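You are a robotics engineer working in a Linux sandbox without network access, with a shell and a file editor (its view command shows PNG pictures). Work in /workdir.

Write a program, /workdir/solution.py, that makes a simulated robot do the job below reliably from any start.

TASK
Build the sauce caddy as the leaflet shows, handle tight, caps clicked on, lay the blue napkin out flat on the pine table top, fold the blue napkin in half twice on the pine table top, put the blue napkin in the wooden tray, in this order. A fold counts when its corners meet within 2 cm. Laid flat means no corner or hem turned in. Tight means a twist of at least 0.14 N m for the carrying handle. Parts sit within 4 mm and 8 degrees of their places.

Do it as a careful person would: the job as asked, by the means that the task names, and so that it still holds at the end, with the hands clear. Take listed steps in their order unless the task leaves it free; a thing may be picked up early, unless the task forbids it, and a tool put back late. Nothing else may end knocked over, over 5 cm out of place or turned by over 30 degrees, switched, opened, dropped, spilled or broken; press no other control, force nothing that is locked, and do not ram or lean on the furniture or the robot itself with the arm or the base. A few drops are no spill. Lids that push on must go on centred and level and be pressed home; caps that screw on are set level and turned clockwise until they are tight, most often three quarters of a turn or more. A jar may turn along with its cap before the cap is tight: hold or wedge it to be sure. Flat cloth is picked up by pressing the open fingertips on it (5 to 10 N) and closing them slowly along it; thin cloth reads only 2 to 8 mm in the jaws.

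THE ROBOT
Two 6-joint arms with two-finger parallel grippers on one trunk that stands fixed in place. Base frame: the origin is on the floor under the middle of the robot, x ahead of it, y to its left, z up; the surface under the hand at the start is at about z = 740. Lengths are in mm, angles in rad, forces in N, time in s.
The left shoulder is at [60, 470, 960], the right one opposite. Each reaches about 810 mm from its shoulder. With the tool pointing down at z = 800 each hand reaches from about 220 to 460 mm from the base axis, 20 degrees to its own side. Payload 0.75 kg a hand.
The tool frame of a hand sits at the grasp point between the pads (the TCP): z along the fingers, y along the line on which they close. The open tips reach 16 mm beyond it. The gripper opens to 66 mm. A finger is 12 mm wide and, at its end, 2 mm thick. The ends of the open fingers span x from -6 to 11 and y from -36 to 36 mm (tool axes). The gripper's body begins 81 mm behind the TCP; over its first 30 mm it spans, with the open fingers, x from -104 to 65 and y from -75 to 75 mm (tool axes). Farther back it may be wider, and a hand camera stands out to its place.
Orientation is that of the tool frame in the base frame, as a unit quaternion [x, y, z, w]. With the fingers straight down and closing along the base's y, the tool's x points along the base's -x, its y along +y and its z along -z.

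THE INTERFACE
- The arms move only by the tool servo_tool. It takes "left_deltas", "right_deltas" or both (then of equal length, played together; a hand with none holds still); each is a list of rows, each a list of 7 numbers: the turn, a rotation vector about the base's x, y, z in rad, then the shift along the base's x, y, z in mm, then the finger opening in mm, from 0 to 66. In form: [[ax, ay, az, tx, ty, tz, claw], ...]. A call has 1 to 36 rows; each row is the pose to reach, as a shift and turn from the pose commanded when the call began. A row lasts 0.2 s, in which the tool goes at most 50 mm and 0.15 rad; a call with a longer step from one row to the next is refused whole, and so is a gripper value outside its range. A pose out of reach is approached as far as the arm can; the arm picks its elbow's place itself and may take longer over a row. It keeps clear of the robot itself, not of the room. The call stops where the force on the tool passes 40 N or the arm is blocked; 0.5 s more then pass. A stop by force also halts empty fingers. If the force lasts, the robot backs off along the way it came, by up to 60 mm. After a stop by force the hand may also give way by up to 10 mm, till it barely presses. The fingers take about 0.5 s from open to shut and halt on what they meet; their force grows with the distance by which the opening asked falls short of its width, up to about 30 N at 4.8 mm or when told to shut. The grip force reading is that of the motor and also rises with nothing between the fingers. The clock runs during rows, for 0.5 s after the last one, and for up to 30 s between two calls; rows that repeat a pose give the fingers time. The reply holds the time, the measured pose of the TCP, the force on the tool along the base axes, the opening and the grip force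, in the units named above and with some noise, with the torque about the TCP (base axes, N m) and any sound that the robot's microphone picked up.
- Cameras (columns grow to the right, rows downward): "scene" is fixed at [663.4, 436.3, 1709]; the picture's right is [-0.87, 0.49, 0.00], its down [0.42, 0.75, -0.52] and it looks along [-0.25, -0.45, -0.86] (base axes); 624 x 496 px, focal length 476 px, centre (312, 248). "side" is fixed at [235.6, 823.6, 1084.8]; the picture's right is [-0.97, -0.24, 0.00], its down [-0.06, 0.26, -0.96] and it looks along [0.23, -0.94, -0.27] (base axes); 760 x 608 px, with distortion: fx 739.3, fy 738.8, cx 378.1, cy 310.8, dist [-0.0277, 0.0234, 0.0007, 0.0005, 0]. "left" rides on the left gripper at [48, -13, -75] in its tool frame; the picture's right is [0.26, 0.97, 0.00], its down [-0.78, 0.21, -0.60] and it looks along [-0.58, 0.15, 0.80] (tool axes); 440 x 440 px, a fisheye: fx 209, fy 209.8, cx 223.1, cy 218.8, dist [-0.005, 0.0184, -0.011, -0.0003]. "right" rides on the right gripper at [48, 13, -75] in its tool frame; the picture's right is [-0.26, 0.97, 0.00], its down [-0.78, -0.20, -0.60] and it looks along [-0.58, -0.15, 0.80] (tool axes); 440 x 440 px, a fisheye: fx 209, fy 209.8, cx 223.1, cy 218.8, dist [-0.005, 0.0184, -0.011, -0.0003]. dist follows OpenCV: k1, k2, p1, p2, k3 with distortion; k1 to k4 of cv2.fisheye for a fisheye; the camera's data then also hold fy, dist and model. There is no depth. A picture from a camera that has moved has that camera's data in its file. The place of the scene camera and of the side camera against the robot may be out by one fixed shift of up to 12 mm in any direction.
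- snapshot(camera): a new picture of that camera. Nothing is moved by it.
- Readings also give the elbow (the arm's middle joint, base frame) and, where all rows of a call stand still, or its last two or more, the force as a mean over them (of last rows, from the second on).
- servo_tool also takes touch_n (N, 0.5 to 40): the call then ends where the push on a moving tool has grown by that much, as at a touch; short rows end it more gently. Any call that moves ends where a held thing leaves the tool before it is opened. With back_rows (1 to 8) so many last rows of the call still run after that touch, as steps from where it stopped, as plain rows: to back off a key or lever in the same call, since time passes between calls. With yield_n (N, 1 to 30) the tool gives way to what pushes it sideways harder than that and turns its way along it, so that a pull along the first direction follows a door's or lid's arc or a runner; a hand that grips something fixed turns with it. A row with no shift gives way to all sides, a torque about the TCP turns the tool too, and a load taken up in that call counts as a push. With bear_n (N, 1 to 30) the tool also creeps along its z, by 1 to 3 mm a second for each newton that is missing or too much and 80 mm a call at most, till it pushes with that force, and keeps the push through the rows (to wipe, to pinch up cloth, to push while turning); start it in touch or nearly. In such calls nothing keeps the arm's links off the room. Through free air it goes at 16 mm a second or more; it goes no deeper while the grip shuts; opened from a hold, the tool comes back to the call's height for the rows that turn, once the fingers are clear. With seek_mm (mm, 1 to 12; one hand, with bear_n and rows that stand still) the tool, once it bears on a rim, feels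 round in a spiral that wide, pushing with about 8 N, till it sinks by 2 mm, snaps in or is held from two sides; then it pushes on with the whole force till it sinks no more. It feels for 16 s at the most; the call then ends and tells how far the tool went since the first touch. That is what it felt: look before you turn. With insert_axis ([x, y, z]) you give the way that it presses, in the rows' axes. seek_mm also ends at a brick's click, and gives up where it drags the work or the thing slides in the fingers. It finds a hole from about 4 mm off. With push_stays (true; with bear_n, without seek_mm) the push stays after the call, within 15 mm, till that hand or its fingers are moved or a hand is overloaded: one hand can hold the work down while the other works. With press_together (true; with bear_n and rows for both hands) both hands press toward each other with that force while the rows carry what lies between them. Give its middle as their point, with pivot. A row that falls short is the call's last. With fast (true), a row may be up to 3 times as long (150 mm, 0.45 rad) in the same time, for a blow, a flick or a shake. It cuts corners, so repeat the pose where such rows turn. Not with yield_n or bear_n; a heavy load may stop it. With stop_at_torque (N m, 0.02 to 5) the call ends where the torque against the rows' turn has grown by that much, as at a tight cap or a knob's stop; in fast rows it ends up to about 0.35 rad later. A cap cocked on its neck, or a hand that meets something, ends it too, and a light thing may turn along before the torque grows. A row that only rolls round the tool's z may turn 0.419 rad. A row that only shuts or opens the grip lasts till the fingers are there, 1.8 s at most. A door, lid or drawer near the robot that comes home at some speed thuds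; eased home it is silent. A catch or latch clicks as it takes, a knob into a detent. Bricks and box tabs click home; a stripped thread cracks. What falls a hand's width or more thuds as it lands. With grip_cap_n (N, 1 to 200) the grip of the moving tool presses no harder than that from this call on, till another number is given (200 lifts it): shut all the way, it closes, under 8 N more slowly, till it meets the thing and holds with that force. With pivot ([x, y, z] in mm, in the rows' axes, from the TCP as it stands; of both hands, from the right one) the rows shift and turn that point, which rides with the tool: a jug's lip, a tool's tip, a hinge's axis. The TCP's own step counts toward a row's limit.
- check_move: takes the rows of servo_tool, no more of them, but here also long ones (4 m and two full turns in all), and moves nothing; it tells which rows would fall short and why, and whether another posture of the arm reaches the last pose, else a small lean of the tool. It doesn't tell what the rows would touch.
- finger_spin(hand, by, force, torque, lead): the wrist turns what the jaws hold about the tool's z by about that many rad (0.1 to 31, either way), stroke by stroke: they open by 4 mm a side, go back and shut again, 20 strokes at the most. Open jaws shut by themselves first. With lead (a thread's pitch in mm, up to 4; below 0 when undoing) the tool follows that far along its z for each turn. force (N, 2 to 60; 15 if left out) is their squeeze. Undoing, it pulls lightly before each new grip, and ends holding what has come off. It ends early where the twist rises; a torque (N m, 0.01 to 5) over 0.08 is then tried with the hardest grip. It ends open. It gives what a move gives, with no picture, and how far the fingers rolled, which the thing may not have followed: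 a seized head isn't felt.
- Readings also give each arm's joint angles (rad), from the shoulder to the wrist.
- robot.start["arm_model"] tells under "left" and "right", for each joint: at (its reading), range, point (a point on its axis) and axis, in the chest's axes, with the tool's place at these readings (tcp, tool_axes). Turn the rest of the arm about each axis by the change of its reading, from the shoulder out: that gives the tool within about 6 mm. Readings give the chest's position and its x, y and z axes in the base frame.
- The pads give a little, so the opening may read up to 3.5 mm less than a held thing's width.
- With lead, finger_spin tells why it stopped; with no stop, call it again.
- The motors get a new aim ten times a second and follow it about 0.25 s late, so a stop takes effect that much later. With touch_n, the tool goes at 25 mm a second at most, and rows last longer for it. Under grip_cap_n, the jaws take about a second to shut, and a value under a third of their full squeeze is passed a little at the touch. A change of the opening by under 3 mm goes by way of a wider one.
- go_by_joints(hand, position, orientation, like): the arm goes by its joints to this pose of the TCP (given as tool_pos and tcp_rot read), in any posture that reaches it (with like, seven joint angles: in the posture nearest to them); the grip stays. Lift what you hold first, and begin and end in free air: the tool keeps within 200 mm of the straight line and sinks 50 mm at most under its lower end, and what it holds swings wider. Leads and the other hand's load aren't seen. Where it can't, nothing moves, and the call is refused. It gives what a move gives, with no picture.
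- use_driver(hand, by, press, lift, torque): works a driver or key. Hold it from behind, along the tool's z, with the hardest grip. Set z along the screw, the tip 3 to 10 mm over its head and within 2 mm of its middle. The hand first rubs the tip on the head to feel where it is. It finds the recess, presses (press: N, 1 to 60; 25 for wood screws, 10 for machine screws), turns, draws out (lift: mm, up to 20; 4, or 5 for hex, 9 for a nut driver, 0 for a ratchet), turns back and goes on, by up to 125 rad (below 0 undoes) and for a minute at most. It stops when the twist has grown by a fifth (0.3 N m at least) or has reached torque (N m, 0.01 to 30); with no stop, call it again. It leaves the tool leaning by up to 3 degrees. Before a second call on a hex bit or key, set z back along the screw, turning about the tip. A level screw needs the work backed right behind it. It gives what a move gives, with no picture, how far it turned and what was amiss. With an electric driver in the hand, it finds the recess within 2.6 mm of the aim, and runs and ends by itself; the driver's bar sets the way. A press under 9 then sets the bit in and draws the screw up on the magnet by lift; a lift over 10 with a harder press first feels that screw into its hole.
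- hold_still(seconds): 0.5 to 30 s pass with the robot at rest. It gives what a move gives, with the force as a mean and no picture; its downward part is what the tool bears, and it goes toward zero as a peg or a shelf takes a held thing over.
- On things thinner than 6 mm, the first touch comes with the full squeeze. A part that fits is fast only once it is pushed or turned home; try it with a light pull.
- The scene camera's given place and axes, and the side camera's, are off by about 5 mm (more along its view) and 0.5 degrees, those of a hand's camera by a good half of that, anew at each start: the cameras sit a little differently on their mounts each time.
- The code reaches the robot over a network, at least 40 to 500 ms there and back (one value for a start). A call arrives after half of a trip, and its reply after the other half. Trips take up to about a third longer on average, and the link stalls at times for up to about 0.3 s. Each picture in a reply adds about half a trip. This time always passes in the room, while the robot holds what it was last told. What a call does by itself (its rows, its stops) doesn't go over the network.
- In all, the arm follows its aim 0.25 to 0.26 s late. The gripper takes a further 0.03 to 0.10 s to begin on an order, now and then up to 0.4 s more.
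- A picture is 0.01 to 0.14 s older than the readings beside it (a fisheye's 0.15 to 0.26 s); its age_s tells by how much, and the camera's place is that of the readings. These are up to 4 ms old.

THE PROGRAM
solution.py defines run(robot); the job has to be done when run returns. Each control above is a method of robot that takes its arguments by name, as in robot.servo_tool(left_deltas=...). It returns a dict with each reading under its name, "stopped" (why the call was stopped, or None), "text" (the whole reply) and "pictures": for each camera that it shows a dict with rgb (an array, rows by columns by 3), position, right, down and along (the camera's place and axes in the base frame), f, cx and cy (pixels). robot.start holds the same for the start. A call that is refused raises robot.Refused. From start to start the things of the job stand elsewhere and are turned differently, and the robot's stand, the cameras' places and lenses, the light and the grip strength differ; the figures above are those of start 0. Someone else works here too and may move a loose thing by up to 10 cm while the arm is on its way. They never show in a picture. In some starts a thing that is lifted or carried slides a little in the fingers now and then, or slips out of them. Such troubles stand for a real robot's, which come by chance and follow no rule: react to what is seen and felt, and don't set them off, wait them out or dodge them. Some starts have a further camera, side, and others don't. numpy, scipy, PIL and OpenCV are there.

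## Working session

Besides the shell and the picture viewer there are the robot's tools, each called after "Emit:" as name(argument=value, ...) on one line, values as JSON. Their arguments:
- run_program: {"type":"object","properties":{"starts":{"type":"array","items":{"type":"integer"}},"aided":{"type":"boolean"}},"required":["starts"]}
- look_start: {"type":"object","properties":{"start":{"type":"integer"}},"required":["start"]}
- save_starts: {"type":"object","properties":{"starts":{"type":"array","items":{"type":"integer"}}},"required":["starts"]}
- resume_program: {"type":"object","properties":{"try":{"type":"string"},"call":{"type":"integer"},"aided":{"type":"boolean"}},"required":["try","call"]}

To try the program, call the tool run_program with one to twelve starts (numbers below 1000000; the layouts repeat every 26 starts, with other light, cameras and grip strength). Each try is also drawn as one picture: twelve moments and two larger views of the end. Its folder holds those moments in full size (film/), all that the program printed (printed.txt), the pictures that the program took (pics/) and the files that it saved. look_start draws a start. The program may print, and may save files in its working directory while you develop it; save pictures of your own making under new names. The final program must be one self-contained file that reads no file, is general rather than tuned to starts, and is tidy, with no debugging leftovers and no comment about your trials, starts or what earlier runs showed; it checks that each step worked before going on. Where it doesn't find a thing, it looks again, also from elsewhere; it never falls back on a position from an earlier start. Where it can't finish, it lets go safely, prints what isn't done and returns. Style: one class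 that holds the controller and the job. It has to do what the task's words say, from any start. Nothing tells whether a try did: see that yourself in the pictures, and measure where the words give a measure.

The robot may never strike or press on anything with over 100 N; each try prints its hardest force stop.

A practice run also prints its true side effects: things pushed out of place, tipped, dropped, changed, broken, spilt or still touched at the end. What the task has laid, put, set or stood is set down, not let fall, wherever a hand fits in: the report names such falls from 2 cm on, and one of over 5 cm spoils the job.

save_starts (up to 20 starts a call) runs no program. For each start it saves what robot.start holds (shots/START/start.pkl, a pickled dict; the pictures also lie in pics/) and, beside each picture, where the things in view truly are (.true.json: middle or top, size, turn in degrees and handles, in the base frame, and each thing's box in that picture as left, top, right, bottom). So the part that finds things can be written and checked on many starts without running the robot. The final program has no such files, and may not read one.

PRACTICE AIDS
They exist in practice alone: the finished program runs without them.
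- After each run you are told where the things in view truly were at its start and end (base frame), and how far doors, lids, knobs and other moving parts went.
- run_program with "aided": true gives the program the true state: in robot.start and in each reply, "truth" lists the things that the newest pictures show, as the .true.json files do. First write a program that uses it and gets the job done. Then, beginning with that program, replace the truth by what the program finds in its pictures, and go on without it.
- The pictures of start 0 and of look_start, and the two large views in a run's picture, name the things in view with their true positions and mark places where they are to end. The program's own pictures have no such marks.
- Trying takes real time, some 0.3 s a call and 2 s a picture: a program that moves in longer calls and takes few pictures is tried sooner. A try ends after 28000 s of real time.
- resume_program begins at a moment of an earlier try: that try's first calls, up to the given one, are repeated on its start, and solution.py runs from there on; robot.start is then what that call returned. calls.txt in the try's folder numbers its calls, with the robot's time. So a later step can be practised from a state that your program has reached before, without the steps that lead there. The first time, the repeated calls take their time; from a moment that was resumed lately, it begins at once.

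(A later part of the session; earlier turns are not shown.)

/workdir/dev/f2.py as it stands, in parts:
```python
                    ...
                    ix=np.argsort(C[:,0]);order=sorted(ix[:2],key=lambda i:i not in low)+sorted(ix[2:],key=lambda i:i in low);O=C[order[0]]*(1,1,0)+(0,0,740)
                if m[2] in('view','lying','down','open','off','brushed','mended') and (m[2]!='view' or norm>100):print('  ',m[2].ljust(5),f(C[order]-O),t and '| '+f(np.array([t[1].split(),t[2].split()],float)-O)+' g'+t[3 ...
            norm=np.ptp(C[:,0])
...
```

```bash
cd /workdir/dev; sed -i "s/in('view','lying','down','open','off'/in('view','shut','lying','up','down','open','wiped','off'/" f2.py; python3 f2.py 95 | cut -c1-170; grep -h "out of reach" ../runs/095*/log.txt | cut -d'(' -f2 | cut -c8-60 | sort | uniq -c | sort -rn | head; cat fv.py | head -30
```

```text
== 095_start8 A
   view  (0,0,14) (26,8,23) (274,-14,9) (288,1,5) 
       AIM left [2.2 4.8 0. ] -4.9        LANDED[5.9, -4.5, 0.5, 0.036]       SHUT[-2.9, -18.8, 0.7, 0.101]
   shut  (10,-2,14) (35,7,22) (265,-24,5) (271,-28,12) | (274,-31,3) (281,-100,5) g2.6 2.2
   lying (5,-4,14) (31,4,23) (249,-26,25) (256,-30,31) | (258,-33,22) (271,-102,5) g2.6 2.0
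   up    (2,-4,13) (28,4,22) (133,-23,105) (133,-26,114) | (140,-31,107) (146,-110,98) g2.5 2.0
   down  (2,-5,14) (28,5,21) (26,-21,16) (20,-26,24) | (27,-31,16) (27,-98,16) g2.5 2.0
   open  (-2,-2,5) (23,10,19) (22,-14,12) (14,-15,19) | (31,-30,15) (36,-96,20) g34.0 34.1
   wiped (0,-3,12) (26,8,21) (21,-12,9) (13,-10,15) | (43,66,72) (46,-199,74) g34.0 34.1
   off   (-6,-1,9) (18,16,17) (14,-8,8) (3,-7,14) | (9,-5,79) (18,-730,319) g61.5 34.1
== 095_start34 B
   view  (0,0,1) (-1,0,7) (282,2,7) (288,4,5) 
       AIM left [2.6 5.6 0. ] -5.9        LANDED[9.6, -3.5, -0.2, 0.035]       SHUT[6.0, -18.4, 0.5, 0.099]
   shut  (14,-2,1) (13,-3,7) (274,-18,26) (276,-21,17) | (281,-26,2) (295,-112,6) g2.2 1.7
   lying (14,-2,1) (14,-3,7) (257,-17,37) (258,-20,27) | (263,-25,13) (287,-116,7) g2.2 1.6
   up    (13,-2,1) (12,-3,5) (126,-18,125) (130,-24,118) | (139,-34,108) (143,-128,96) g2.2 1.6
   view  (169,-204,1) (188,-157,1) (126,-48,19) (136,-53,22) 
== 095_start60 A
   view  (0,0,2) (10,-10,14) (286,-9,2) (285,-5,1) 
       AIM left [3.8 2.2 0. ] -4.1        LANDED[2.7, -0.1, -0.2, 0.035]       SHUT[-3.8, -17.1, 0.4, 0.106]
   shut  (4,-4,2) (13,-14,14) (274,-43,4) (267,-38,1) | (267,-36,2) (281,-122,6) g1.9 8.1
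   lying (4,-4,2) (13,-14,14) (263,-42,31) (256,-37,28) | (256,-36,30) (272,-128,6) g1.9 8.2
   up    (4,-3,2) (11,-13,14) (145,-44,114) (142,-40,107) | (141,-36,107) (145,-127,114) g1.9 8.8
   view  (92,-156,2) (24,-191,17) (129,-76,26) (65,-108,1) 
== 095_start86 B
   view  (0,0,2) (-2,-4,10) (286,-6,7) (292,0,1) 
       AIM left [4.3 3.1 0. ] -5.2        LANDED[3.0, -1.9, -0.3, 0.037]       SHUT[-0.7, -18.5, 0.1, 0.101]
   shut  (17,2,2) (15,-2,10) (279,-30,29) (276,-32,3) | (280,-32,2) (293,-115,6) g2.3 2.0
   lying (15,3,2) (13,-1,10) (266,-32,54) (262,-34,28) | (265,-34,27) (280,-118,6) g1.9 2.0
   up    (10,4,2) (8,1,10) (132,-25,130) (142,-35,107) | (145,-35,105) (151,-123,108) g1.9 2.4
   view  (200,-182,1) (165,-147,1) (97,-100,36) (137,-71,39) 
== 095_start138 B
   view  (0,0,8) (-6,-5,5) (283,-1,2) (291,4,1) 
       AIM left [5.7 5.  0. ] -7.5        LANDED[2.4, 0.2, 0.1, 0.038]       SHUT[-0.2, -17.6, 0.2, 0.089]
   shut  (14,-3,8) (8,-9,5) (275,-26,12) (275,-26,3) | (276,-25,2) (291,-111,6) g2.4 2.0
   lying (13,-3,8) (7,-9,4) (261,-28,37) (260,-28,29) | (261,-27,28) (280,-115,6) g1.9 1.9
   up    (9,-3,9) (1,-9,5) (137,-27,113) (140,-30,106) | (142,-29,105) (148,-122,107) g1.9 1.8
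   view  (151,-178,1) (135,-153,1) (119,-61,9) (131,-58,1) 
== 095_start164 A
   view  (0,0,12) (-2,-15,12) (283,-2,2) (287,8,1) 
       AIM left [3.7 8.  0. ] -8.6        LANDED[-0.5, -0.8, -0.3, 0.032]       SHUT[-9.6, -17.8, 0.3, 0.108]
   shut  (10,-3,12) (9,-18,11) (275,-27,26) (264,-24,5) | (265,-23,2) (294,-109,6) g2.0 2.0
   lying (10,-3,12) (8,-18,12) (267,-31,57) (256,-28,36) | (256,-27,34) (283,-109,6) g2.0 2.0
   up    (4,0,12) (1,-15,12) (139,-30,131) (142,-33,108) | (144,-32,104) (156,-121,105) g2.0 2.0
   view  (173,-147,0) (136,-128,0) (143,-68,16) (134,-61,2) 
== 095_start190 B
   view  (0,0,8) (3,-46,10) (252,-20,23) (280,4,6) 
       AIM left [1.4 1.1 0. ] -1.8        LANDED[2.9, -1.5, -0.2, 0.031]       SHUT[-3.6, -17.3, 0.5, 0.088]
   shut  (12,-1,8) (16,-47,9) (256,-20,14) (265,-26,22) | (266,-29,3) (272,-115,5) g1.9 1.7
   lying (12,-1,8) (16,-46,9) (240,-18,38) (249,-25,45) | (249,-26,26) (261,-119,6) g1.9 1.7
   up    (11,1,8) (12,-39,13) (125,-23,107) (126,-28,120) | (136,-36,104) (134,-130,103) g1.9 1.7
   view  (111,-154,9) (94,-196,1) (78,-58,13) (94,-53,34) 
== 095_start216 A
   view  (0,0,1) (4,3,7) (284,-11,19) (295,-8,1) 
       AIM left [-6.  -7.6  0. ] 9.6        LANDED[-0.8, 2.3, 0.3, 0.04]       SHUT[-10.6, -14.2, 0.5, 0.096]
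   shut  (15,-2,1) (19,0,7) (267,-33,20) (275,-26,0) | (267,-31,3) (289,-108,5) g2.3 2.0
   lying (12,-2,1) (15,0,8) (260,-35,53) (267,-27,34) | (259,-34,36) (278,-109,9) g2.0 2.0
   up    (13,-1,1) (17,1,7) (136,-24,120) (150,-19,100) | (144,-28,105) (156,-102,114) g2.0 2.0
   down  (12,-2,1) (17,0,6) (33,-21,29) (55,-23,17) | (44,-27,15) (44,-102,16) g2.0 1.9
   open  (11,-2,1) (16,0,5) (30,-24,26) (66,-28,24) | (49,-27,16) (53,-102,18) g34.0 33.6
   wiped (11,-2,1) (15,0,6) (22,-19,14) (39,-26,31) | (60,67,73) (81,-207,73) g34.1 33.5
   off   (8,2,1) (12,5,5) (17,-13,13) (17,-17,24) | (20,-7,82) (21,-733,320) g62.3 33.5
   brushed (3,1,1) (7,4,5) (14,-15,9) (9,-10,24) | (17,462,303) (59,-107,75) g65.9 65.8
   mended (-43,24,-10) (-44,29,-1) (-43,8,14) (-46,11,30) | (13,1,78) (16,-734,305) g61.7 61.6
== 095_start242 B
   view  (0,0,12) (-4,-46,25) (268,-59,3) (280,3,1) 
       AIM left [2.  3.6 0. ] -3.9        LANDED[2.0, 1.6, -0.1, 0.036]       SHUT[-2.5, -13.8, 0.4, 0.097]
   shut  (9,-7,12) (7,-52,25) (275,-59,14) (264,-25,0) | (266,-28,2) (277,-114,5) g0.0 4.1
       AIM left [ -8.6 -14.1   0. ] 16.2        LANDED[10.8, -8.7, 1.7, 0.043]       SHUT[2.6, -22.8, 0.2, 0.128]
   shut  (9,-6,12) (7,-51,25) (270,-76,21) (257,-52,0) | (260,-54,2) (266,-121,6) g2.0 2.3
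   lying (10,-6,12) (7,-49,25) (253,-72,29) (236,-53,9) | (239,-54,10) (265,-121,6) g2.1 2.3
   up    (4,-6,12) (1,-50,25) (110,-136,54) (124,-52,97) | (126,-52,99) (139,-124,105) g2.1 1.9
   down  (4,-6,12) (1,-49,26) (70,-136,6) (26,-52,35) | (28,-51,35) (23,-124,29) g2.1 1.9
   open  (4,-6,13) (-4,-59,12) (71,-136,5) (38,-60,30) | (30,-48,31) (28,-126,27) g33.5 34.0
   wiped (3,-5,10) (-6,-60,3) (71,-136,7) (-18,-17,6) | (56,42,98) (40,-223,87) g33.5 34.0
   off   (4,-3,7) (-5,-60,3) (73,-135,7) (-17,-13,3) | (1,-16,81) (19,-751,320) g61.9 34.0
== 095_start268 A
   view  (0,0,6) (-3,-4,8) (279,-11,2) (286,2,1) 
       AIM left [6.3 5.2 0. ] -8.0        LANDED[2.5, -2.5, 0.0, 0.032]       SHUT[-4.7, -19.9, 0.6, 0.101]
   shut  (12,-2,7) (9,-6,8) (271,-34,9) (265,-30,5) | (268,-28,3) (284,-114,6) g2.2 2.9
   lying (10,-1,6) (7,-5,8) (260,-37,39) (254,-33,35) | (256,-31,33) (271,-115,6) g2.2 2.0
   up    (9,0,6) (6,-4,8) (137,-38,117) (135,-35,109) | (138,-34,107) (143,-121,112) g2.2 2.1
   view  (167,-196,1) (142,-175,1) (129,-47,7) (142,-51,2) 
== 095_start294 B
   view  (0,0,12) (-1,-9,6) (262,-13,10) (278,2,1) 
       AIM left [0.4 8.4 0. ] -6.4        LANDED[-0.2, -0.0, -0.3, 0.037]       SHUT[-5.4, -15.6, 0.3, 0.109]
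   shut  (10,-3,12) (9,-11,6) (266,-30,24) (265,-33,12) | (259,-27,2) (275,-117,6) g2.3 2.0
   lying (9,-3,12) (8,-11,6) (256,-32,54) (255,-35,42) | (248,-28,32) (264,-123,6) g2.2 2.0
   up    (9,-2,12) (4,-11,5) (128,-32,127) (134,-38,117) | (135,-33,102) (142,-127,101) g2.2 1.8
   view  (78,-127,1) (86,-147,1) (125,-76,21) (128,-92,16) 
     20 the arm can't take that pose from this posture; short
     19 joint 2 at its end 
      5 the arm would meet the robot's body; short by 4.0 mm 
      2 the arm would meet the robot's body; short by 5.0 mm 
      2  joint 4 at its end 
      1 the arm would meet the robot's body; short by 8.0 mm 
      1  the arm can't take that pose from this posture; shor
      1  joint 2 at its end 
"""fv.py run size cols start:from:to ... : zoomed side/scene pictures at HANG moments"""
from replay import *
import re
ims=[];sz=int(sys.argv[2]);cols=int(sys.argv[3])
for a in sys.argv[4:]:
    s,lo,hi=(a.split(':')+[0,9999])[:3] if ':' not in a else a.split(':')
    d=f'/workdir/runs/{int(sys.argv[1]):03d}_start{s}';L=records(d);first=pickle.load(open(d+'/states.pkl','rb'))[0]
    for l in open(d+'/log.txt'):
        if (m:=re.search(r'^(\d+) .*HANG (\w+) (\[\[.*?\]\])',l)) and int(lo)<=int(m[1])<=int(hi) and m[2] not in os.environ.get('SKIP','').split():
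            p=list(dec(L[int(m[1])-first][2])['pictures'].values())[0];C=np.array(eval(m[3]),float)
            c=(C.min(0)+C.max(0))/2;c[2]=min(max(c[2],760),1000);c[0]=max(c[0],335) if c[1]>-230 else c[0];v=c-p['position'];z=v@p['along']
            u=np.array([p['cx'],p['cy']])+p['f']*np.array([v@p['right'],v@p['down']])/z;k=sz/(float(os.environ.get('MM',330))*p['f']/z)
            im=cv2.warpAffine(p['rgb'][...,::-1],np.array([[k,0,sz/2-k*u[0]],[0,k,sz*.3-k*u[1]]]),(sz,int(sz*.6)),flags=cv2.INTER_CUBIC)
            cv2.putText(im,f'{s}:{m[1]} {m[2]}',(2,11),0,.4,(0,0,255));ims.append(im)
ims+=[0*ims[0]]*(-len(ims)%cols)
cv2.imwrite('/workdir/v/a.png',np.vstack([np.hstack(ims[i:i+cols]) for i in range(0,len(ims),cols)]))
```

```bash
cd /workdir/dev; MM=380 SKIP="pinned open" python3 fv.py 95 300 7 60:176:245 190:233:308 216:192:264 268:166:210 164:193:239 86:180:225; cp ../v/a.png ../v/b.png; cat tv.py | head -20
```

```text
"""tv.py run size n [starts]: last n top views per start"""
import sys,glob,cv2,numpy as np
sz=int(sys.argv[2]);n=int(sys.argv[3]);rows=[]
for d in sorted(glob.glob(f'/workdir/runs/{int(sys.argv[1]):03d}_start*'),key=lambda d:int(d.split('start')[1])):
    s=d.split('start')[1]
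    if sys.argv[4:] and s not in sys.argv[4:]:continue
    T=[cv2.resize(cv2.imread(f)[30:-30,30:-30],(sz,sz),interpolation=cv2.INTER_AREA) for f in sorted(glob.glob(d+'/top_*.png'))][-n:]
    T+=[0*T[0]]*(n-len(T));r=np.hstack(T);cv2.putText(r,s,(2,12),0,.45,(0,0,200));rows.append(r)
cv2.imwrite('/workdir/v/a.png',np.vstack(rows))
```

View /workdir/v/b.png

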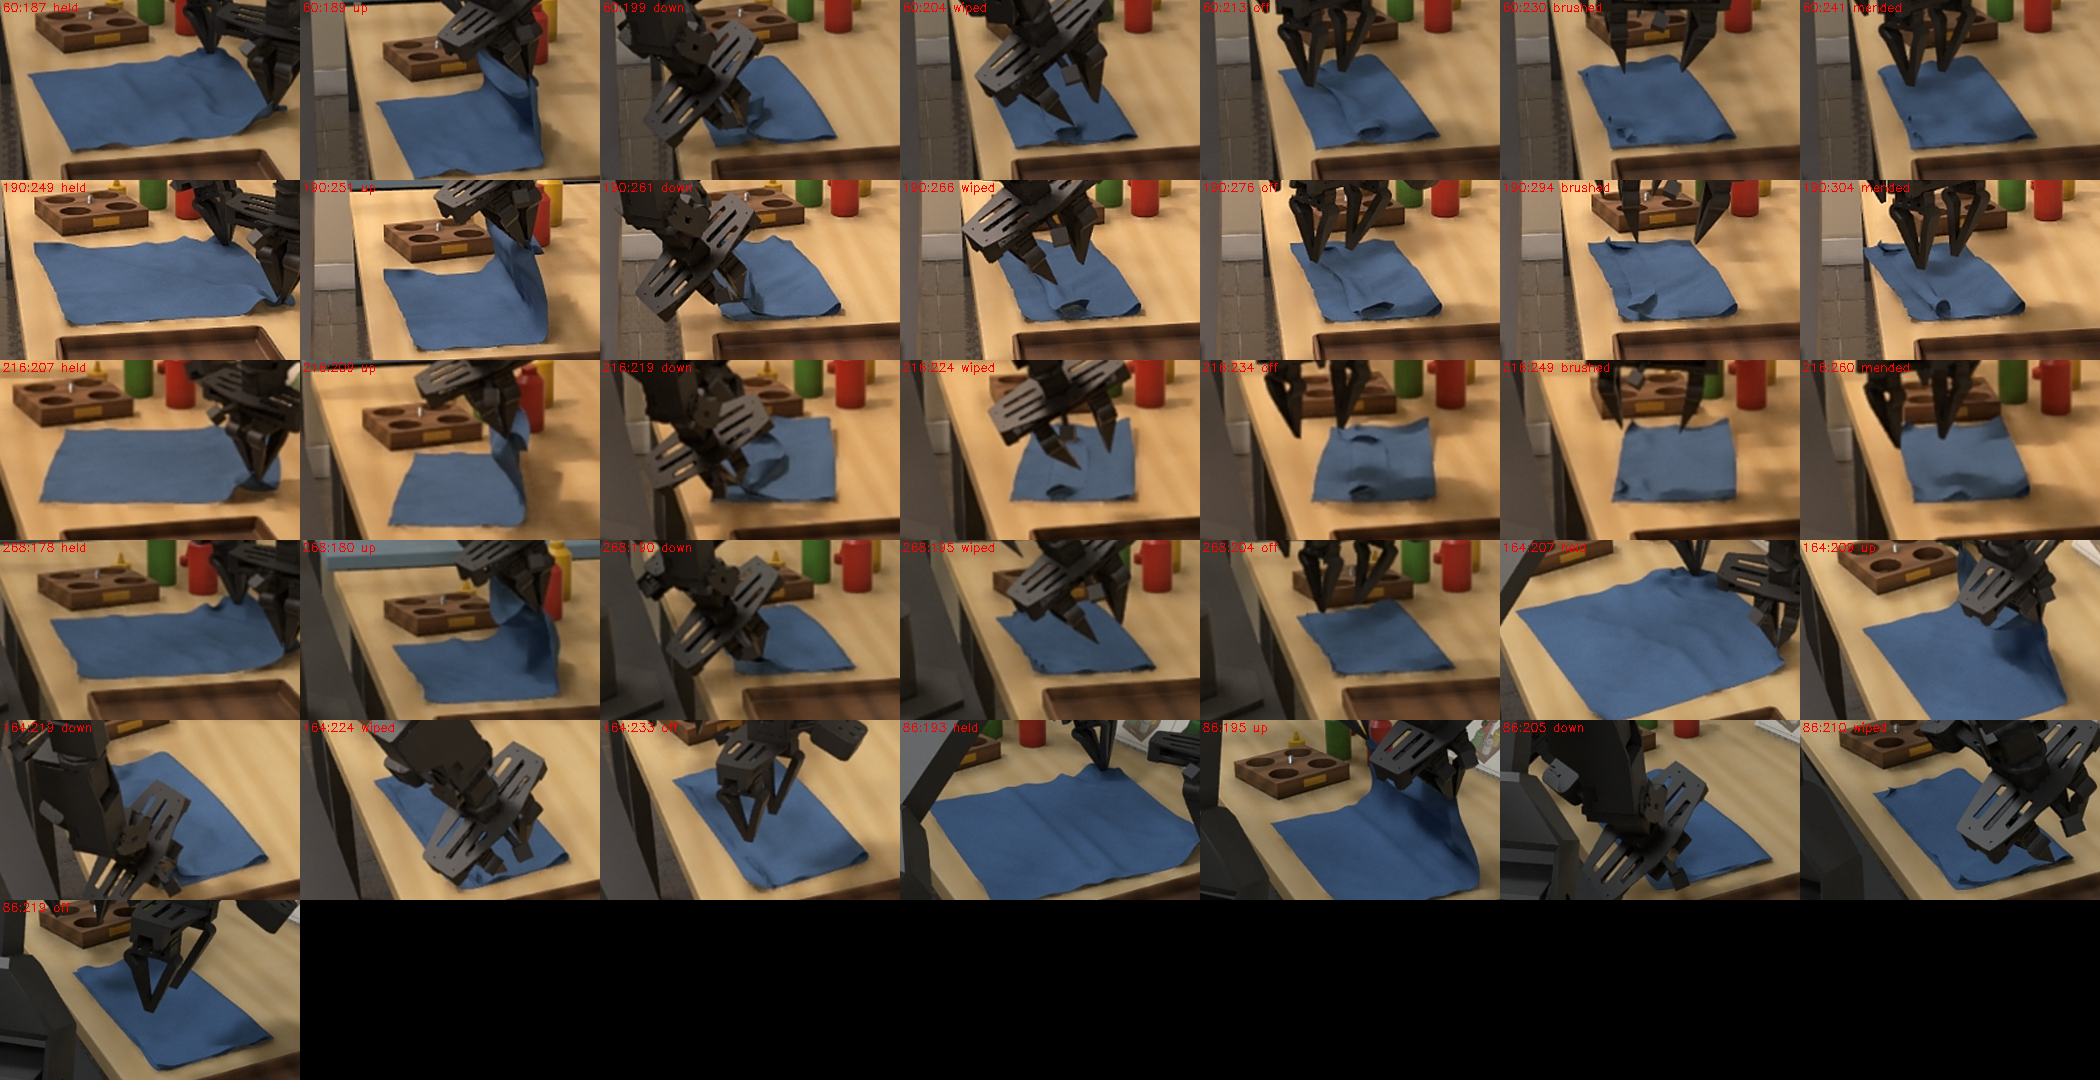

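```bash
cd /workdir; cp -r src dev/src_bak22; wc -l src/*; cat src/85_napkin.py
```

```text
   199 src/10_geometry.py
   391 src/20_vision.py
   211 src/25_cloth.py
    85 src/30_room.py
   155 src/50_motion.py
   287 src/60_seeing.py
   144 src/70_planning.py
   362 src/80_caddy.py
   644 src/85_napkin.py
     3 src/99_run.py
  2481 total

    # ------------------------------------------------------------ handling cloth

    def fingertips(self, hand):
        pos, rot = self.tool(hand)
        return pos + rot @ FINGERTIP

    def upright(self, hand):
        """The tool's rotation, were it to point straight down."""
        rot = self.tool(hand)[1]
        return turn(unit(np.cross(UP, rot[:, 2])) * np.arccos(min(-rot[2, 2], 1))) @ rot

    def leaning(self, hand, point, rot):
        """The tool's pose with its fingertips at a point, leaning out as far as reach demands."""
        spare = .3 * ramp(point[2] - TABLE, 130, 250)
        for lean in np.arange(0, 1.65, .04):
            pose = compose((point, leant(hand, point, rot, lean)), (-FINGERTIP, np.eye(3)))
            q = self.joints_for(hand, pose)
            if q[1] < JOINT_HIGH[1] - .01 and q[2] > JOINT_LOW[2] + .15 + spare * ramp(q[4], .3, .8):
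                break
        return pose

    def lead(self, ways, speed=.6, rest=1, **options):
        """Leads fingertips along ways of (point, rotation); tells whether all got there with cloth."""
        tracks = {}
        for hand, way in ways.items():
            start = (self.fingertips(hand), self.tool(hand)[1])
            tracks[hand] = self.line(hand, [self.leaning(hand, *pose) for a, b in zip([start, *way], way)
                                            for pose in between(a, b, 3)], calm=True)
        if self.apart(tracks) > min(-8, self.apart({hand: track[:1] for hand, track in tracks.items()}) - 10):
            self.follow(tracks, speed, rest, **options)
        return self.holds(ways) and all(norm(self.fingertips(hand) - way[-1][0]) < 35
                                        for hand, way in ways.items())

    def lift(self, hands, height, speed=.6):
        return self.lead({hand: [(self.fingertips(hand) + UP * height, self.tool(hand)[1])]
                          for hand in hands}, speed)

    def holds(self, hands):
        return all(self.gap(hand) > .5 and self.arms[hand].gap == 0 for hand in hands)

    def look_past_arms(self, name):
        """A view in which the arms and the caddy are masked."""
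        view = self.isolate(self.look(name), self.things['table'])
        for hand in set(HANDS) - {name}:
            centres, radii = self.arm_spheres(hand, [self.joints(hand)])
            sizes = (radii + 12) * view.focal[0] / norm(centres[0] - view.pos)
            for pixel, size in zip(np.clip(project(view, centres[0]), -2000, 2000), sizes):
                for mask in (view.free, view.real):
                    cv2.circle(mask, pixel.astype(int).tolist(), int(size) + 1, 0, -1)
        return view

    def view_napkin(self):
        """The napkin's outline, as the fixed camera and both hands see it from above."""
        for _ in range(4):
            poses, near = {}, self.napkin
            for hand in HANDS:
                place = np.array([np.clip(near[0], 340, 400), near[1] + 230 * SIDE[hand], TABLE + 240])
                poses[hand] = self.leaning(hand, place, pointing(-1.4 * SIDE[hand], .55))
                self.arms[hand].gap = OPEN
            self.swing_to(poses, rest=2)
            views = [self.look_past_arms(name) for name in ('scene', *HANDS)]
            outline = cloth_outline(views, at_height(near, TABLE + 2), 300, 450, 2)
            self.recheck(views, self.things['tray'])
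            self.draw('view', views, outline)
            if outline is None:
                views = self.overview() + self.sweep()
                outline = cloth_outline(views, self.things['table'].pos + UP * 2, 350, 700, 5)
            if outline is not None:
                self.napkin, self.rumples = outline.mean(0), rumples(views[-2:], quadrangle(outline))
                if norm(self.napkin - near) < 130 and len(views) == 3:
                    return outline
        raise RuntimeError('the napkin is not to be found')

    def pinch_options(self, hand, spot, turning):
        """Costs and poses for setting the fingertips on a spot and turning afterward, the best first."""
        if distance_to(self.things['tray'], spot.pos) < spot.width / 2 + 12:
            return []
        poses, penalties = [], []
        for step, tilt in product(range(24), (0, .15, .3, .5, .7, .9, -.15, -.3, -.5, -.7, -.9)):
            heading = bearing(spot.across) + np.pi / 2 + step * np.pi / 12
            pos, rot = pinch_pose(spot.pos, pointing(heading, tilt))
            poses.append((pos, rot))
            q = self.joints_for(hand, (pos, rot))
            penalties.append(spot.strict * abs(wrap(step * np.pi / 12, np.pi)) + spot.upright * abs(tilt)
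                             + 5 * ramp(abs(q[5]), 1.6, 2.6) + 3 * ramp(q[1], 1.16, 1.2)
                             + 9 * ramp(abs(wrap(heading + turning + spot.spin + .8 * SIDE[hand])), 2, 2.5))
        cost = self.awkwardness(hand, poses, OPEN, HOVER) + penalties
        return [(cost[i], poses[i]) for i in np.argsort(cost)[:25] if np.isfinite(cost[i])]

    def pinch_poses(self, spots):
        """The cost of getting at these spots, one for each hand named, and the poses for it."""
        best, turning = (np.inf, None), 0.
        if len(spots) == 2 and spots['left'].width > 1:
            turning = np.pi / 2 - bearing(spots['left'].pos - spots['right'].pos)
        for choice in product(*[self.pinch_options(hand, spot, turning) for hand, spot in spots.items()]):
            cost, poses = sum(c[0] for c in choice), dict(zip(spots, (c[1] for c in choice)))
            if cost < best[0]:
                room = self.apart({hand: [self.joints_for(hand, pose)] for hand, pose in poses.items()})
                cost += 3 * np.exp(-room / 25) if room > 20 else np.inf
            if cost < best[0]:
                best = (cost, poses)
        return best

    def share_out(self, *spots):
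        """The cost of getting at one spot or two, and which hand is to take which."""
        choices = [dict(zip(hands, spots)) for hands in permutations(HANDS)]
        costs = [self.pinch_poses(choice)[0] for choice in choices]
        return min(costs), choices[np.argmin(costs)]

    def hover(self, spots):
        """Brings the hands to just above their spots; tells whether they can get there."""
        _, poses = self.pinch_poses(spots)
        if poses is None:
            return False
        for hand in set(HANDS) - set(spots):
            self.park(hand)
        for hand, spot in spots.items():
            self.arms[hand].gap = spot.width
            spot.rot = turn(np.cross(spot.across, UP) * spot.dip) @ poses[hand][1]
        self.swing_to({hand: self.overhead(hand, pose, TABLE + 130) for hand, pose in poses.items()})
        self.follow({hand: self.line(hand, [raised(pose, 45)]) for hand, pose in poses.items()}, .6, rest=2)
        return all(norm(self.tool(hand)[0] - raised(pose, 45)[0]) < 25 for hand, pose in poses.items())

    def aim(self, spots):
        """Corrects the spots by what each hand sees from just above; tells whether the cloth is there."""
        for hand, spot in spots.items():
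            middle = at_height(spot.tip + spot.inward * 15, TABLE + 3)
            outline = cloth_outline([self.look_past_arms(hand)], middle, 36, 36, 1)
            if outline is None:
                return False
            depths = outline @ spot.inward
            cap = outline[depths < depths.min() + 14].mean(0)
            shift = at_height(cap - spot.inward * (cap @ spot.inward - depths.min() + 1) - spot.tip, 0)
            self.say('AIM', hand, shift.round(1), round(shift @ spot.inward, 1), 'dip', round(spot.rot[2, 1] * np.sign(spot.rot[:, 1] @ spot.across), 2), spot.width, spot.depth)
            if norm(shift) > 30:
                return False
            spot.pos, spot.tip = spot.pos + shift, spot.tip + shift
        return True

    def touch_down(self, spots, force):
        for hand, spot in spots.items():
            self.settle(hand, raised(pinch_pose(spot.pos, spot.rot), 8), 2.)
        self.stay(spots, 6, **bearing_down(force))

    def pinch(self, spots):
        """Presses the fingertips on the cloth, level, shuts them along it and lifts a little."""
        pressing = bearing_down(max(spot.force for spot in spots.values()))
        self.touch_down(spots, pressing['bear_n'])
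        for _ in range(2):
            closing = {hand: self.tool(hand)[1][:, 1] for hand in spots}
            self.send({hand: [(np.zeros(3), turn(np.cross(UP, y) * (y[2] - spots[hand].rot[2, 1])))] * 3
                       for hand, y in closing.items()}, **pressing)
        self.say('LANDED', {hand: [*(self.fingertips(hand) - spot.pos).round(1).tolist(), round(float(dip_of(spot, self.tool(hand)[1])), 3)] for hand, spot in spots.items()})
        for hand, spot in spots.items():
            spot.pin = self.fingertips(hand) + spot.across * spot.width / 2
        self.slide_fingers(spots, 0., {hand: np.r_[np.cross(spot.across, UP) * spot.roll, spot.anchor / 2]
                                       for hand, spot in spots.items()}, **pressing)
        self.say('SHUT', {hand: [*(self.fingertips(hand) - spot.pos).round(1).tolist(), round(float(dip_of(spot, self.tool(hand)[1])), 3)] for hand, spot in spots.items()})
        if spots[[*spots][0]].layers > 1: self.hang('shut')
        return self.lift(spots, 22, .3)

    def take(self, spots):
        """Pinches the cloth up; a hand that misses it tries again, wider and at another slant."""
        if not self.hover(spots):
            return False
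        missing = spots
        for slant in (.02, -.04, .03, 0):
            if not self.aim(missing):
                return False
            self.pinch(missing)
            self.say('NIP', [(spot.roll, spot.width, self.holds([hand])) for hand, spot in missing.items()])
            for hand, spot in missing.items():
                if spot.layers > 1 and self.holds([hand]) and self.layer_left_lying(hand, spot):
                    self.lift([hand], -25, .3)
                    self.uncurl({hand: -spot.inward * 30}, 9)
            missing = {hand: spot for hand, spot in spots.items() if not self.holds([hand])}
            if not missing:
                return True
            for hand, spot in missing.items():
                self.arms[hand].gap = spot.width = min(spot.width + 7, OPEN)
                spot.pos, spot.roll = spot.pos + spot.anchor * 3, .007 - spot.roll if spot.width < 46 else .0015
                spot.rot = turn(np.cross(spot.across, UP) * slant * 37 / spot.width) @ spot.rot
            self.lead({hand: [(at_height(spot.pos, TABLE + 45), spot.rot)] for hand, spot in missing.items()}, rest=3)
        return False

    def release(self, hands, drifts=None):
        self.slide_fingers(hands, 30., drifts)
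        self.lift(hands, 100, .4)

    def give_up_hold(self):
        """Lowers whatever cloth a hand still holds onto the table, and lets go of it."""
        holding = [hand for hand in HANDS if self.holds([hand])]
        if len(holding) == 1 and self.fingertips(*holding)[2] > TABLE + 90:
            self.arms[OTHER[holding[0]]].gap = OPEN
            self.park(OTHER[holding[0]])
            self.trail(*holding)
        if holding:
            self.lead({hand: [(at_height(self.fingertips(hand), TABLE + 15), self.tool(hand)[1])]
                       for hand in holding})
            self.slide_fingers(holding, 40.)
        for hand in HANDS:
            if self.fingertips(hand)[2] < TABLE + 80:
                self.lift([hand], 100)

    # ------------------------------------------------------------ laying the napkin flat

    def choose_bench(self):
        """The middle of a free patch of table, within reach of both hands, to spread the napkin on."""
        table, tray, leaflet = (self.things[name] for name in ('table', 'tray', 'leaflet'))
        places = grid((420, 0, TABLE), 30, 300, 5)
        patches = places[:, None] + grid(np.zeros(3), NAPKIN / 2, NAPKIN / 2, 30)
        room = np.minimum(room_among([table, leaflet], patches) - 20, room_among([leaflet, tray], patches) - 35)
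        wish = (415, min(0, table.pos[1] + 130), TABLE)
        return places[(norm(places - wish) - 10 * np.minimum(room.min(1), 0)).argmin()]

    def trail(self, hand):
        """Lets the cloth hang from one hand, and draws it out along the table."""
        def way(*stations):
            return {hand: [(np.array([390, first + (last - first) * share, TABLE + z]), pointing(-1.3 * SIDE[hand]))
                           for share, z in stations]}

        first = np.clip(self.bench[1] + (-170 if hand == 'left' else 230), -200, 200)
        last = np.clip(first + 410 * SIDE[hand], self.bench[1] - 140, self.things['caddy'].pos[1] - 210)
        return (self.lift([hand], 150, 1.) and self.lead(way((0, 400)), 1., rest=4)
                and self.lead(way((.4, 290), (.88, 65))) and self.lead(way((.95, 30), (1, 10))))

    def hang_out(self, place):
        """Raises the cloth with both hands and brings them side by side, leaning apart as need be."""
        chord = self.fingertips('left') - self.fingertips('right')
        start = (self.fingertips('right') + chord / 2, rot_z(bearing(chord) - np.pi / 2))
        end, ways = (place + UP * 335, np.eye(3)), {}
        for lean in (.2, .4, .6, .8):
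            holds = {hand: (np.array([0, SIDE[hand] * norm(chord) / 2, 0]),
                            rot_x(-lean * SIDE[hand]) @ start[1].T @ self.upright(hand)) for hand in HANDS}
            if self.apart({hand: [self.joints_for(hand, self.leaning(hand, *compose(raised(end, -300), hold)))]
                           for hand, hold in holds.items()}) > 25:
                break
        for hand, hold in holds.items():
            now = compose(invert(start), (self.fingertips(hand), self.tool(hand)[1]))
            ways[hand] = list(map(compose, between(start, end, 4), between(now, hold, 4)))
        return self.lead(ways) and {hand: hold[1] for hand, hold in holds.items()}

    def span(self):
        return norm(self.fingertips('left') - self.fingertips('right'))

    def tauten(self, force=3):
        """Draws the hands apart until the cloth between them is taut."""
        for hand in HANDS * 2:
            before = self.span()
            self.stay([hand], 14, bear_n=force, insert_axis=[0, SIDE[hand], 0])
            if self.span() < before + 12 or not self.holds(HANDS):
                break
        self.hang('taut')

    def spread(self, sense):
        """Lets the cloth hang taut between both hands; lays it out toward the robot, or away at -1."""
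        def ways(*stations):
            return {hand: [(np.array([x, self.bench[1] + SIDE[hand] * self.span() / 2, TABLE + z]), rot)
                           for x, z in stations] for hand, rot in rots.items()}
< truncated lines 273-373 >
...              return outline
                turn_over, tolerance = chamfers(outline).max() > 17, min(tolerance + 1.5, 17)
            stuck = self.crease < np.inf and share < min(.5, 1.05 * before)
            if stuck or not self.take_by_hem(outline, .3 if attempt else 1.5, turn_over):
                self.take_by_tip(outline)
            self.give_up_hold()
            before = share
        raise RuntimeError('the napkin would not lie flat')

    # ------------------------------------------------------------ folding and putting away

    def fold(self, corners):
        """Takes the far corners up, turns them over and lays them on the near ones."""
        def ways(*stations):
            ends = {hand: inside(targets[hand], *inset) for hand, inset in insets.items()}
            if doubled:
                ends['right'] = ends['left'] + unit(targets['right'].pos - targets['left'].pos) * span
            return {hand: [pose_at(hand, ends[hand] - starts[hand], *station) for station in stations]
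                    for hand in HANDS}

        def pose_at(hand, chord, share, rise):
            point = starts[hand] + chord * share + UP * max(rise * norm(chord) / 2, P['drop'] + 3 * doubled)
            spot, waits = spots[hand], doubled and hand == 'left'
            rot = pointing(heading_of(spot.rot) + spot.spin * ramp(share - .4 * waits, 0, .4))
            lean = np.interp(share, (0, .5, .8), (np.arccos(-spot.rot[2, 2]), .78 if doubled else .48, leans[hand]))
            return point, leant(hand, point, rot, lean)

        moving = {hand: corner_of(corners, FAR, LEFT * SIDE[hand]) for hand in HANDS}
        targets = {hand: corner_of(corners, -FAR, LEFT * SIDE[hand]) for hand in HANDS}
        doubled = sides_of(corners).min() < 200
        spots = {hand: fold_spot(corner, P['bite1']) for hand, corner in moving.items()}
        if doubled:
            spots = {'left': layers_spot(moving['left']), 'right': fold_spot(moving['right'], 31)}
            spots['right'].upright = .5
        if not self.take(spots):
            return False
        self.hang('held')
        self.say('TILT', [spot.rot[2, 0].round(2) for spot in spots.values()])
        starts = {hand: at_height(self.fingertips(hand), TABLE) for hand in HANDS}
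        span = norm(starts['left'] - starts['right'])
        insets = {hand: abs((spot.pin - spot.tip) @ moving[hand].rot)[:2] + P['slack2' if doubled else 'slack']
                  for hand, spot in spots.items()}
        leans = {hand: self.room_to_lean(hand, inside(targets[hand], *insets[hand]) + UP * P['drop'],
                                         pointing(heading_of(spot.rot) + spot.spin))
                 for hand, spot in spots.items()}
        self.say('INSETS', [inset.round() for inset in insets.values()], 'LEANS', np.round([*leans.values()], 2))
        if not self.lead(ways((.07, .42), (.27, .78), (.5, .93)), .4, rest=2):
            return False
        self.hang('up')
        views = self.measure_corners(targets.values())
        behind = at_height((self.fingertips('left') + self.fingertips('right')) / 2 + FAR * 67, TABLE + 10)
        if doubled and cloth_at(views[1:], grid(behind, 20, 80, 4)).sum() > 8:
            self.say('LOST')
            if P['lost']:
                self.grip('right', OPEN)
                return False
        if not self.lead(ways((.6, .92), (.7, .85), (.8, .72)), .35, rest=2):
            return False
        self.say('MISS', [self.joints(hand)[3:].round(2) for hand in HANDS])
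        self.measure_corners(targets.values())
        if not self.lead(ways((.88, .56), (.95, .34), (1, 0)), .3, rest=2):
            return False
        self.lead(ways((1, 0)), .3)
        self.say('MISS', [(self.fingertips(hand) - way[0][0]).round(1) for hand, way in ways((1, 0)).items()], [self.joints(hand)[3:].round(2) for hand in HANDS])
        self.hang('down')
        self.slip_out()
        self.hang('wiped')
        self.stroke_out({hand: stroke_spot(targets[hand], 52, P['brush'][int(doubled)])
                         for hand in HANDS[:1 if doubled else 2]})
        self.hang('off')
        self.napkin = corners.mean(0) - FAR * HALVED / 2
        return True

    def room_to_lean(self, hand, point, rot):
        """How far the tool can lean back toward its shoulder, with its fingertips at a point."""
        for lean in np.arange(P['lean'], 0, -.04):
            pose = self.leaning(hand, point - FAR * 6, leant(hand, point, rot, lean))
            if self.clearance(hand, [self.joints_for(hand, pose)], 20.)[0] > 2:
                break
        return lean

    def slip_out(self):
        """Raises the upper fingers off the cloth, and draws the lower ones out from under it."""
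        upward = {hand: self.tool(hand)[1][:, 1] * np.sign(self.tool(hand)[1][2, 1]) for hand in HANDS}
        self.slide_fingers(HANDS, 34., {hand: np.r_[0, 0, 0, -.35 * y] for hand, y in upward.items()})
        self.hang('open')
        self.lead({hand: [(self.fingertips(hand) + (x, y * SIDE[hand], z), self.tool(hand)[1])
                          for x, y, z in ((-8, 55, 2), (0, 85, 30))] for hand in HANDS}, .3, rest=0)
        self.lead({hand: [(self.fingertips(hand) + (30, 50 * SIDE[hand], 70), self.upright(hand))] for hand in HANDS})

    def layer_left_lying(self, hand, spot):
        """Tells whether there is still cloth where the corner lay that the hand has just taken up."""
        self.lift([hand], 22, .4)
        patch = at_height(spot.tip + spot.inward * 8, TABLE + 3) + grid(np.zeros(3), 10, 10, 2)
        view = self.look_past_arms(hand)
        self.say('LYING', cloth_at([view], patch).mean(), cloth_at([view], patch + spot.inward * 12).mean(), spot.tip.round().tolist(), spot.inward.round(2).tolist())
        self.hang('lying')
        return cloth_at([view], patch).mean() > P['lying']

    def stroke_out(self, spots):
        """Strokes the cloth at the spots, with both hands at once where they have room."""
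        places = [spot.pos for spot in spots.values()]
        together = norm(places[0] - places[-1]) > 180
        for group in [spots] if together else [{hand: spot} for hand, spot in spots.items()]:
            if self.stroke(group):
                self.lift(group, 80)

    def mend(self, corners):
        """Strokes the upper layer of a fold out toward the near hem, and into its corners."""
        near = {hand: corner_of(corners, -FAR, LEFT * SIDE[hand]) for hand in HANDS}
        self.stroke_out({hand: hem_spot(corner) for hand, corner in near.items()})
        self.hang('brushed')
        self.stroke_out({hand: stroke_spot(near[hand], 52) for hand in HANDS[::-1]})
        self.hang('mended')

    def uncurl(self, tips, height):
        """Lets go of corners that were turned over, and brushes their curled tips out along these vectors."""
        self.slide_fingers(tips, 40.)
        self.hang('open')
        self.lead({hand: [(at_height(self.fingertips(hand) + unit(tip) * way, TABLE + height), self.tool(hand)[1])
                          for way in (8, norm(tip) + P['beyond'])] for hand, tip in tips.items()}, .25)
        self.hang('wiped')
        self.lift(tips, 100, .4)

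    def fold_across(self, corners):
        return self.fold(corners)

    def measure_corners(self, corners):
        """Fits corners of the cloth to what the cameras see; gives the views."""
        views = [self.look_past_arms(name) for name in ('scene', *HANDS)]
        for corner in corners:
            self.measure(views, corner, [0, 0, .06, 25, 25, 0], reaches=(40, 25, 14, 8, 5))
        return views

    def fold_along(self, corners):
        if np.ptp(corners[:, 1]) > np.ptp(corners[:, 0]):
            self.swivel(corners)
            corners = quadrangle(self.view_napkin())
        return self.fold(corners)

    def swivel(self, corners):
        """Slides the napkin round by a quarter turn under the fingertips."""
        spots = {hand: press_spot(inside(corner_of(corners, -FAR * SIDE[hand], LEFT * SIDE[hand]), 32, 32))
                 for hand in HANDS}
        if not self.hover(spots):
            return
        self.touch_down(spots, 3)
        start = (corners.mean(0), corner_of(corners, FAR, LEFT).rot)
        place = np.array([412, self.bench[1] + np.clip(70 - self.bench[1], -75, 130), TABLE + 2])
        way = between(start, (place, rot_z(-np.pi / 2)), 4)
        self.lead({hand: [compose(pose, compose(invert(start), (self.fingertips(hand), self.upright(hand))))
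                          for pose in way] for hand in HANDS}, .4, **bearing_down(3))
        self.hang('swivelled')
        self.lift(HANDS, 80)
        self.napkin = place

    def draw_into_tray(self, corners):
        """Takes the folded napkin by its closed corner and draws it, low, over a corner of the tray."""
        hand, back = 'right', corner_of(corners, FAR, -LEFT)
        self.find_tray()
        tray, spot = self.things['tray'], fold_spot(back, P['bite3'])
        entry = least_turned(tray.rot @ rot_z(np.pi / 4), rot_z(bearing(tray.pos - self.bench - FAR * 60)))[:, 0]
        spot.spin = wrap(bearing(entry) - bearing(-spot.inward))
        if not self.take({hand: spot}):
            return False
        self.hang('held')
        start, rim = at_height(self.fingertips(hand), TABLE), tray.pos - entry * 120
        curve = CubicHermiteSpline((0, 1), (start, rim), norm(rim - start) * np.array([-spot.inward, entry]))
        hold = rot_z(-bearing(-spot.inward)) @ self.upright(hand)
        way = [(curve(t) + UP * min(P['high'], 300 * t), rot_z(bearing(curve(t, 1))) @ hold) for t in np.linspace(0, 1, 9)[1:]]
        if not self.lead({hand: way}, .4):
            return False
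        self.hang('rim')
        if not self.lead({hand: [(tray.pos + UP * (P['high'] + 10), way[-1][1])]}, .3):
            return False
        self.hang('mid')
        if not self.lead({hand: [(tray.pos + entry * x + UP * z, way[-1][1]) for x, z in ((50, 55), (72, 18))]}, .3):
            return False
        self.hang('down')
        self.release([hand], {hand: np.r_[0, 0, 0, -entry / 2]})
        self.hang('laid')
        self.napkin = tray.pos
        return True

    def find_tray(self):
        """Measures the tray anew; gives the views of it."""
        tray = self.things['tray']
        for _ in range(3):
            if tray.pos is None:
                self.locate(tray)
            close = self.look_at(tray.pos, grid(tray.pos + UP * 270, 120, 120, 60))
            views = [self.look_past_arms('scene')] + close
            if self.recheck(views, tray):
                return views
            tray.pos = None
        raise RuntimeError('the tray is not to be found')

    def view_in_tray(self):
        """The napkin's outline if it lies wholly in the tray, else None."""
        view, tray = self.find_tray()[-1], self.things['tray']
        outline = cloth_outline([view], tray.pos + UP * 10, 250, 250, 2)
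        self.draw('tray', [view], outline)
        if outline is None or abs((outline - tray.pos) @ tray.rot).max() > BOX['tray'][0] - 4:
            return None
        self.rumples = rumples([view], quadrangle(outline))
        return outline

    def untidiness(self, outline, width, length):
        """How far the cloth that was just seen is from a smooth rectangle; under 1 it is neat."""
        self.say('UNTIDY', round(flaw(outline, width, length), 1), round(self.rumples, 2), sides_of(quadrangle(outline)).round())
        return max(flaw(outline, width, length) / 13, self.rumples / .24)

    def put_napkin_away(self):
        """Goes from step to step as each is seen to have worked, and back if the napkin is upset."""
        self.heap = np.zeros((0, 3))
        for tolerance in (1, 1, 1.2, 1.5, 3):
            self.steps_done = 1
            outline = self.lay_flat()
            self.steps_done = 2
            outline = self.fold_and_stow(outline, tolerance)
            if self.steps_done == len(STEPS):
                return
            if flaw(outline, HALVED, FLAT) < 45 or flaw(outline, HALVED, HALVED) < 45:
                corner = corner_of(quadrangle(outline), -FAR, LEFT)
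                self.shake_out(nip_spot(corner.pos, inward_of(corner), inward_of(corner), 40, 30.))
        raise RuntimeError('the napkin would not stay neatly folded')

    def fold_and_stow(self, outline, tolerance):
        """Does the steps from the flat napkin on, for as long as it stays neat; gives its outline then."""
        steps = [(self.fold_across, FLAT), (self.fold_along, HALVED), (self.draw_into_tray, HALVED)]
        size = (FLAT, FLAT)
        for _ in range(9):
            step, length = steps[self.steps_done - 2]
            self.say('STEP', step.__name__)
            done = step(quadrangle(outline))
            self.give_up_hold()
            stowed = self.view_in_tray() if step == self.draw_into_tray else None
            if stowed is not None:
                self.steps_done += self.untidiness(stowed, *size) < 2 * tolerance
                return stowed
            outline = self.view_napkin()
            if done and step != self.draw_into_tray:
                if self.untidiness(outline, HALVED, length) > 1 and flaw(outline, HALVED, length) < 40:
                    self.mend(quadrangle(outline))
                    outline = self.view_napkin()
                size = (HALVED, length)
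            if self.untidiness(outline, *size) > tolerance * (1 if done else 1.3):
                break
            self.steps_done += done and step != self.draw_into_tray
        return outline

    # ------------------------------------------------------------ the job

    def free_hands(self):
        """Sets down whatever the hands hold, and takes them out of the way."""
        for hand, arm in self.arms.items():
            if arm.load is not None and arm.load.kind == 'caddy':
                self.lower(hand, at_height(arm.load.pos, TABLE))
                self.let_go(hand)
            elif arm.load is not None:
                spots = self.free_spots(arm.load)
                self.set_down(hand, spots[(norm(spots - arm.load.pos) + norm(spots - SHOULDER[hand]).clip(450)).argmin()])
        self.give_up_hold()
        for hand in HANDS:
            self.park(hand)

    def attempt(self, step, *arguments):
        """Tells whether a step could be done; if not, says why and frees the hands."""
        try:
            step(*arguments)
            return True
        except (RuntimeError, self.robot.Refused) as trouble:
            print(f'Trouble: {trouble}.')
        if step != self.free_hands:
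            self.attempt(self.free_hands)
        return False

    def run(self):
        if self.attempt(self.survey) and self.attempt(self.build_caddy):
            self.say('BUILT')
            self.steps_done = 1
            for step in (self.free_hands, self.put_napkin_away, self.free_hands):
                self.attempt(step)
        print('Not done: ' + '; '.join(STEPS[self.steps_done:]) if STEPS[self.steps_done:] else 'All done.')
```

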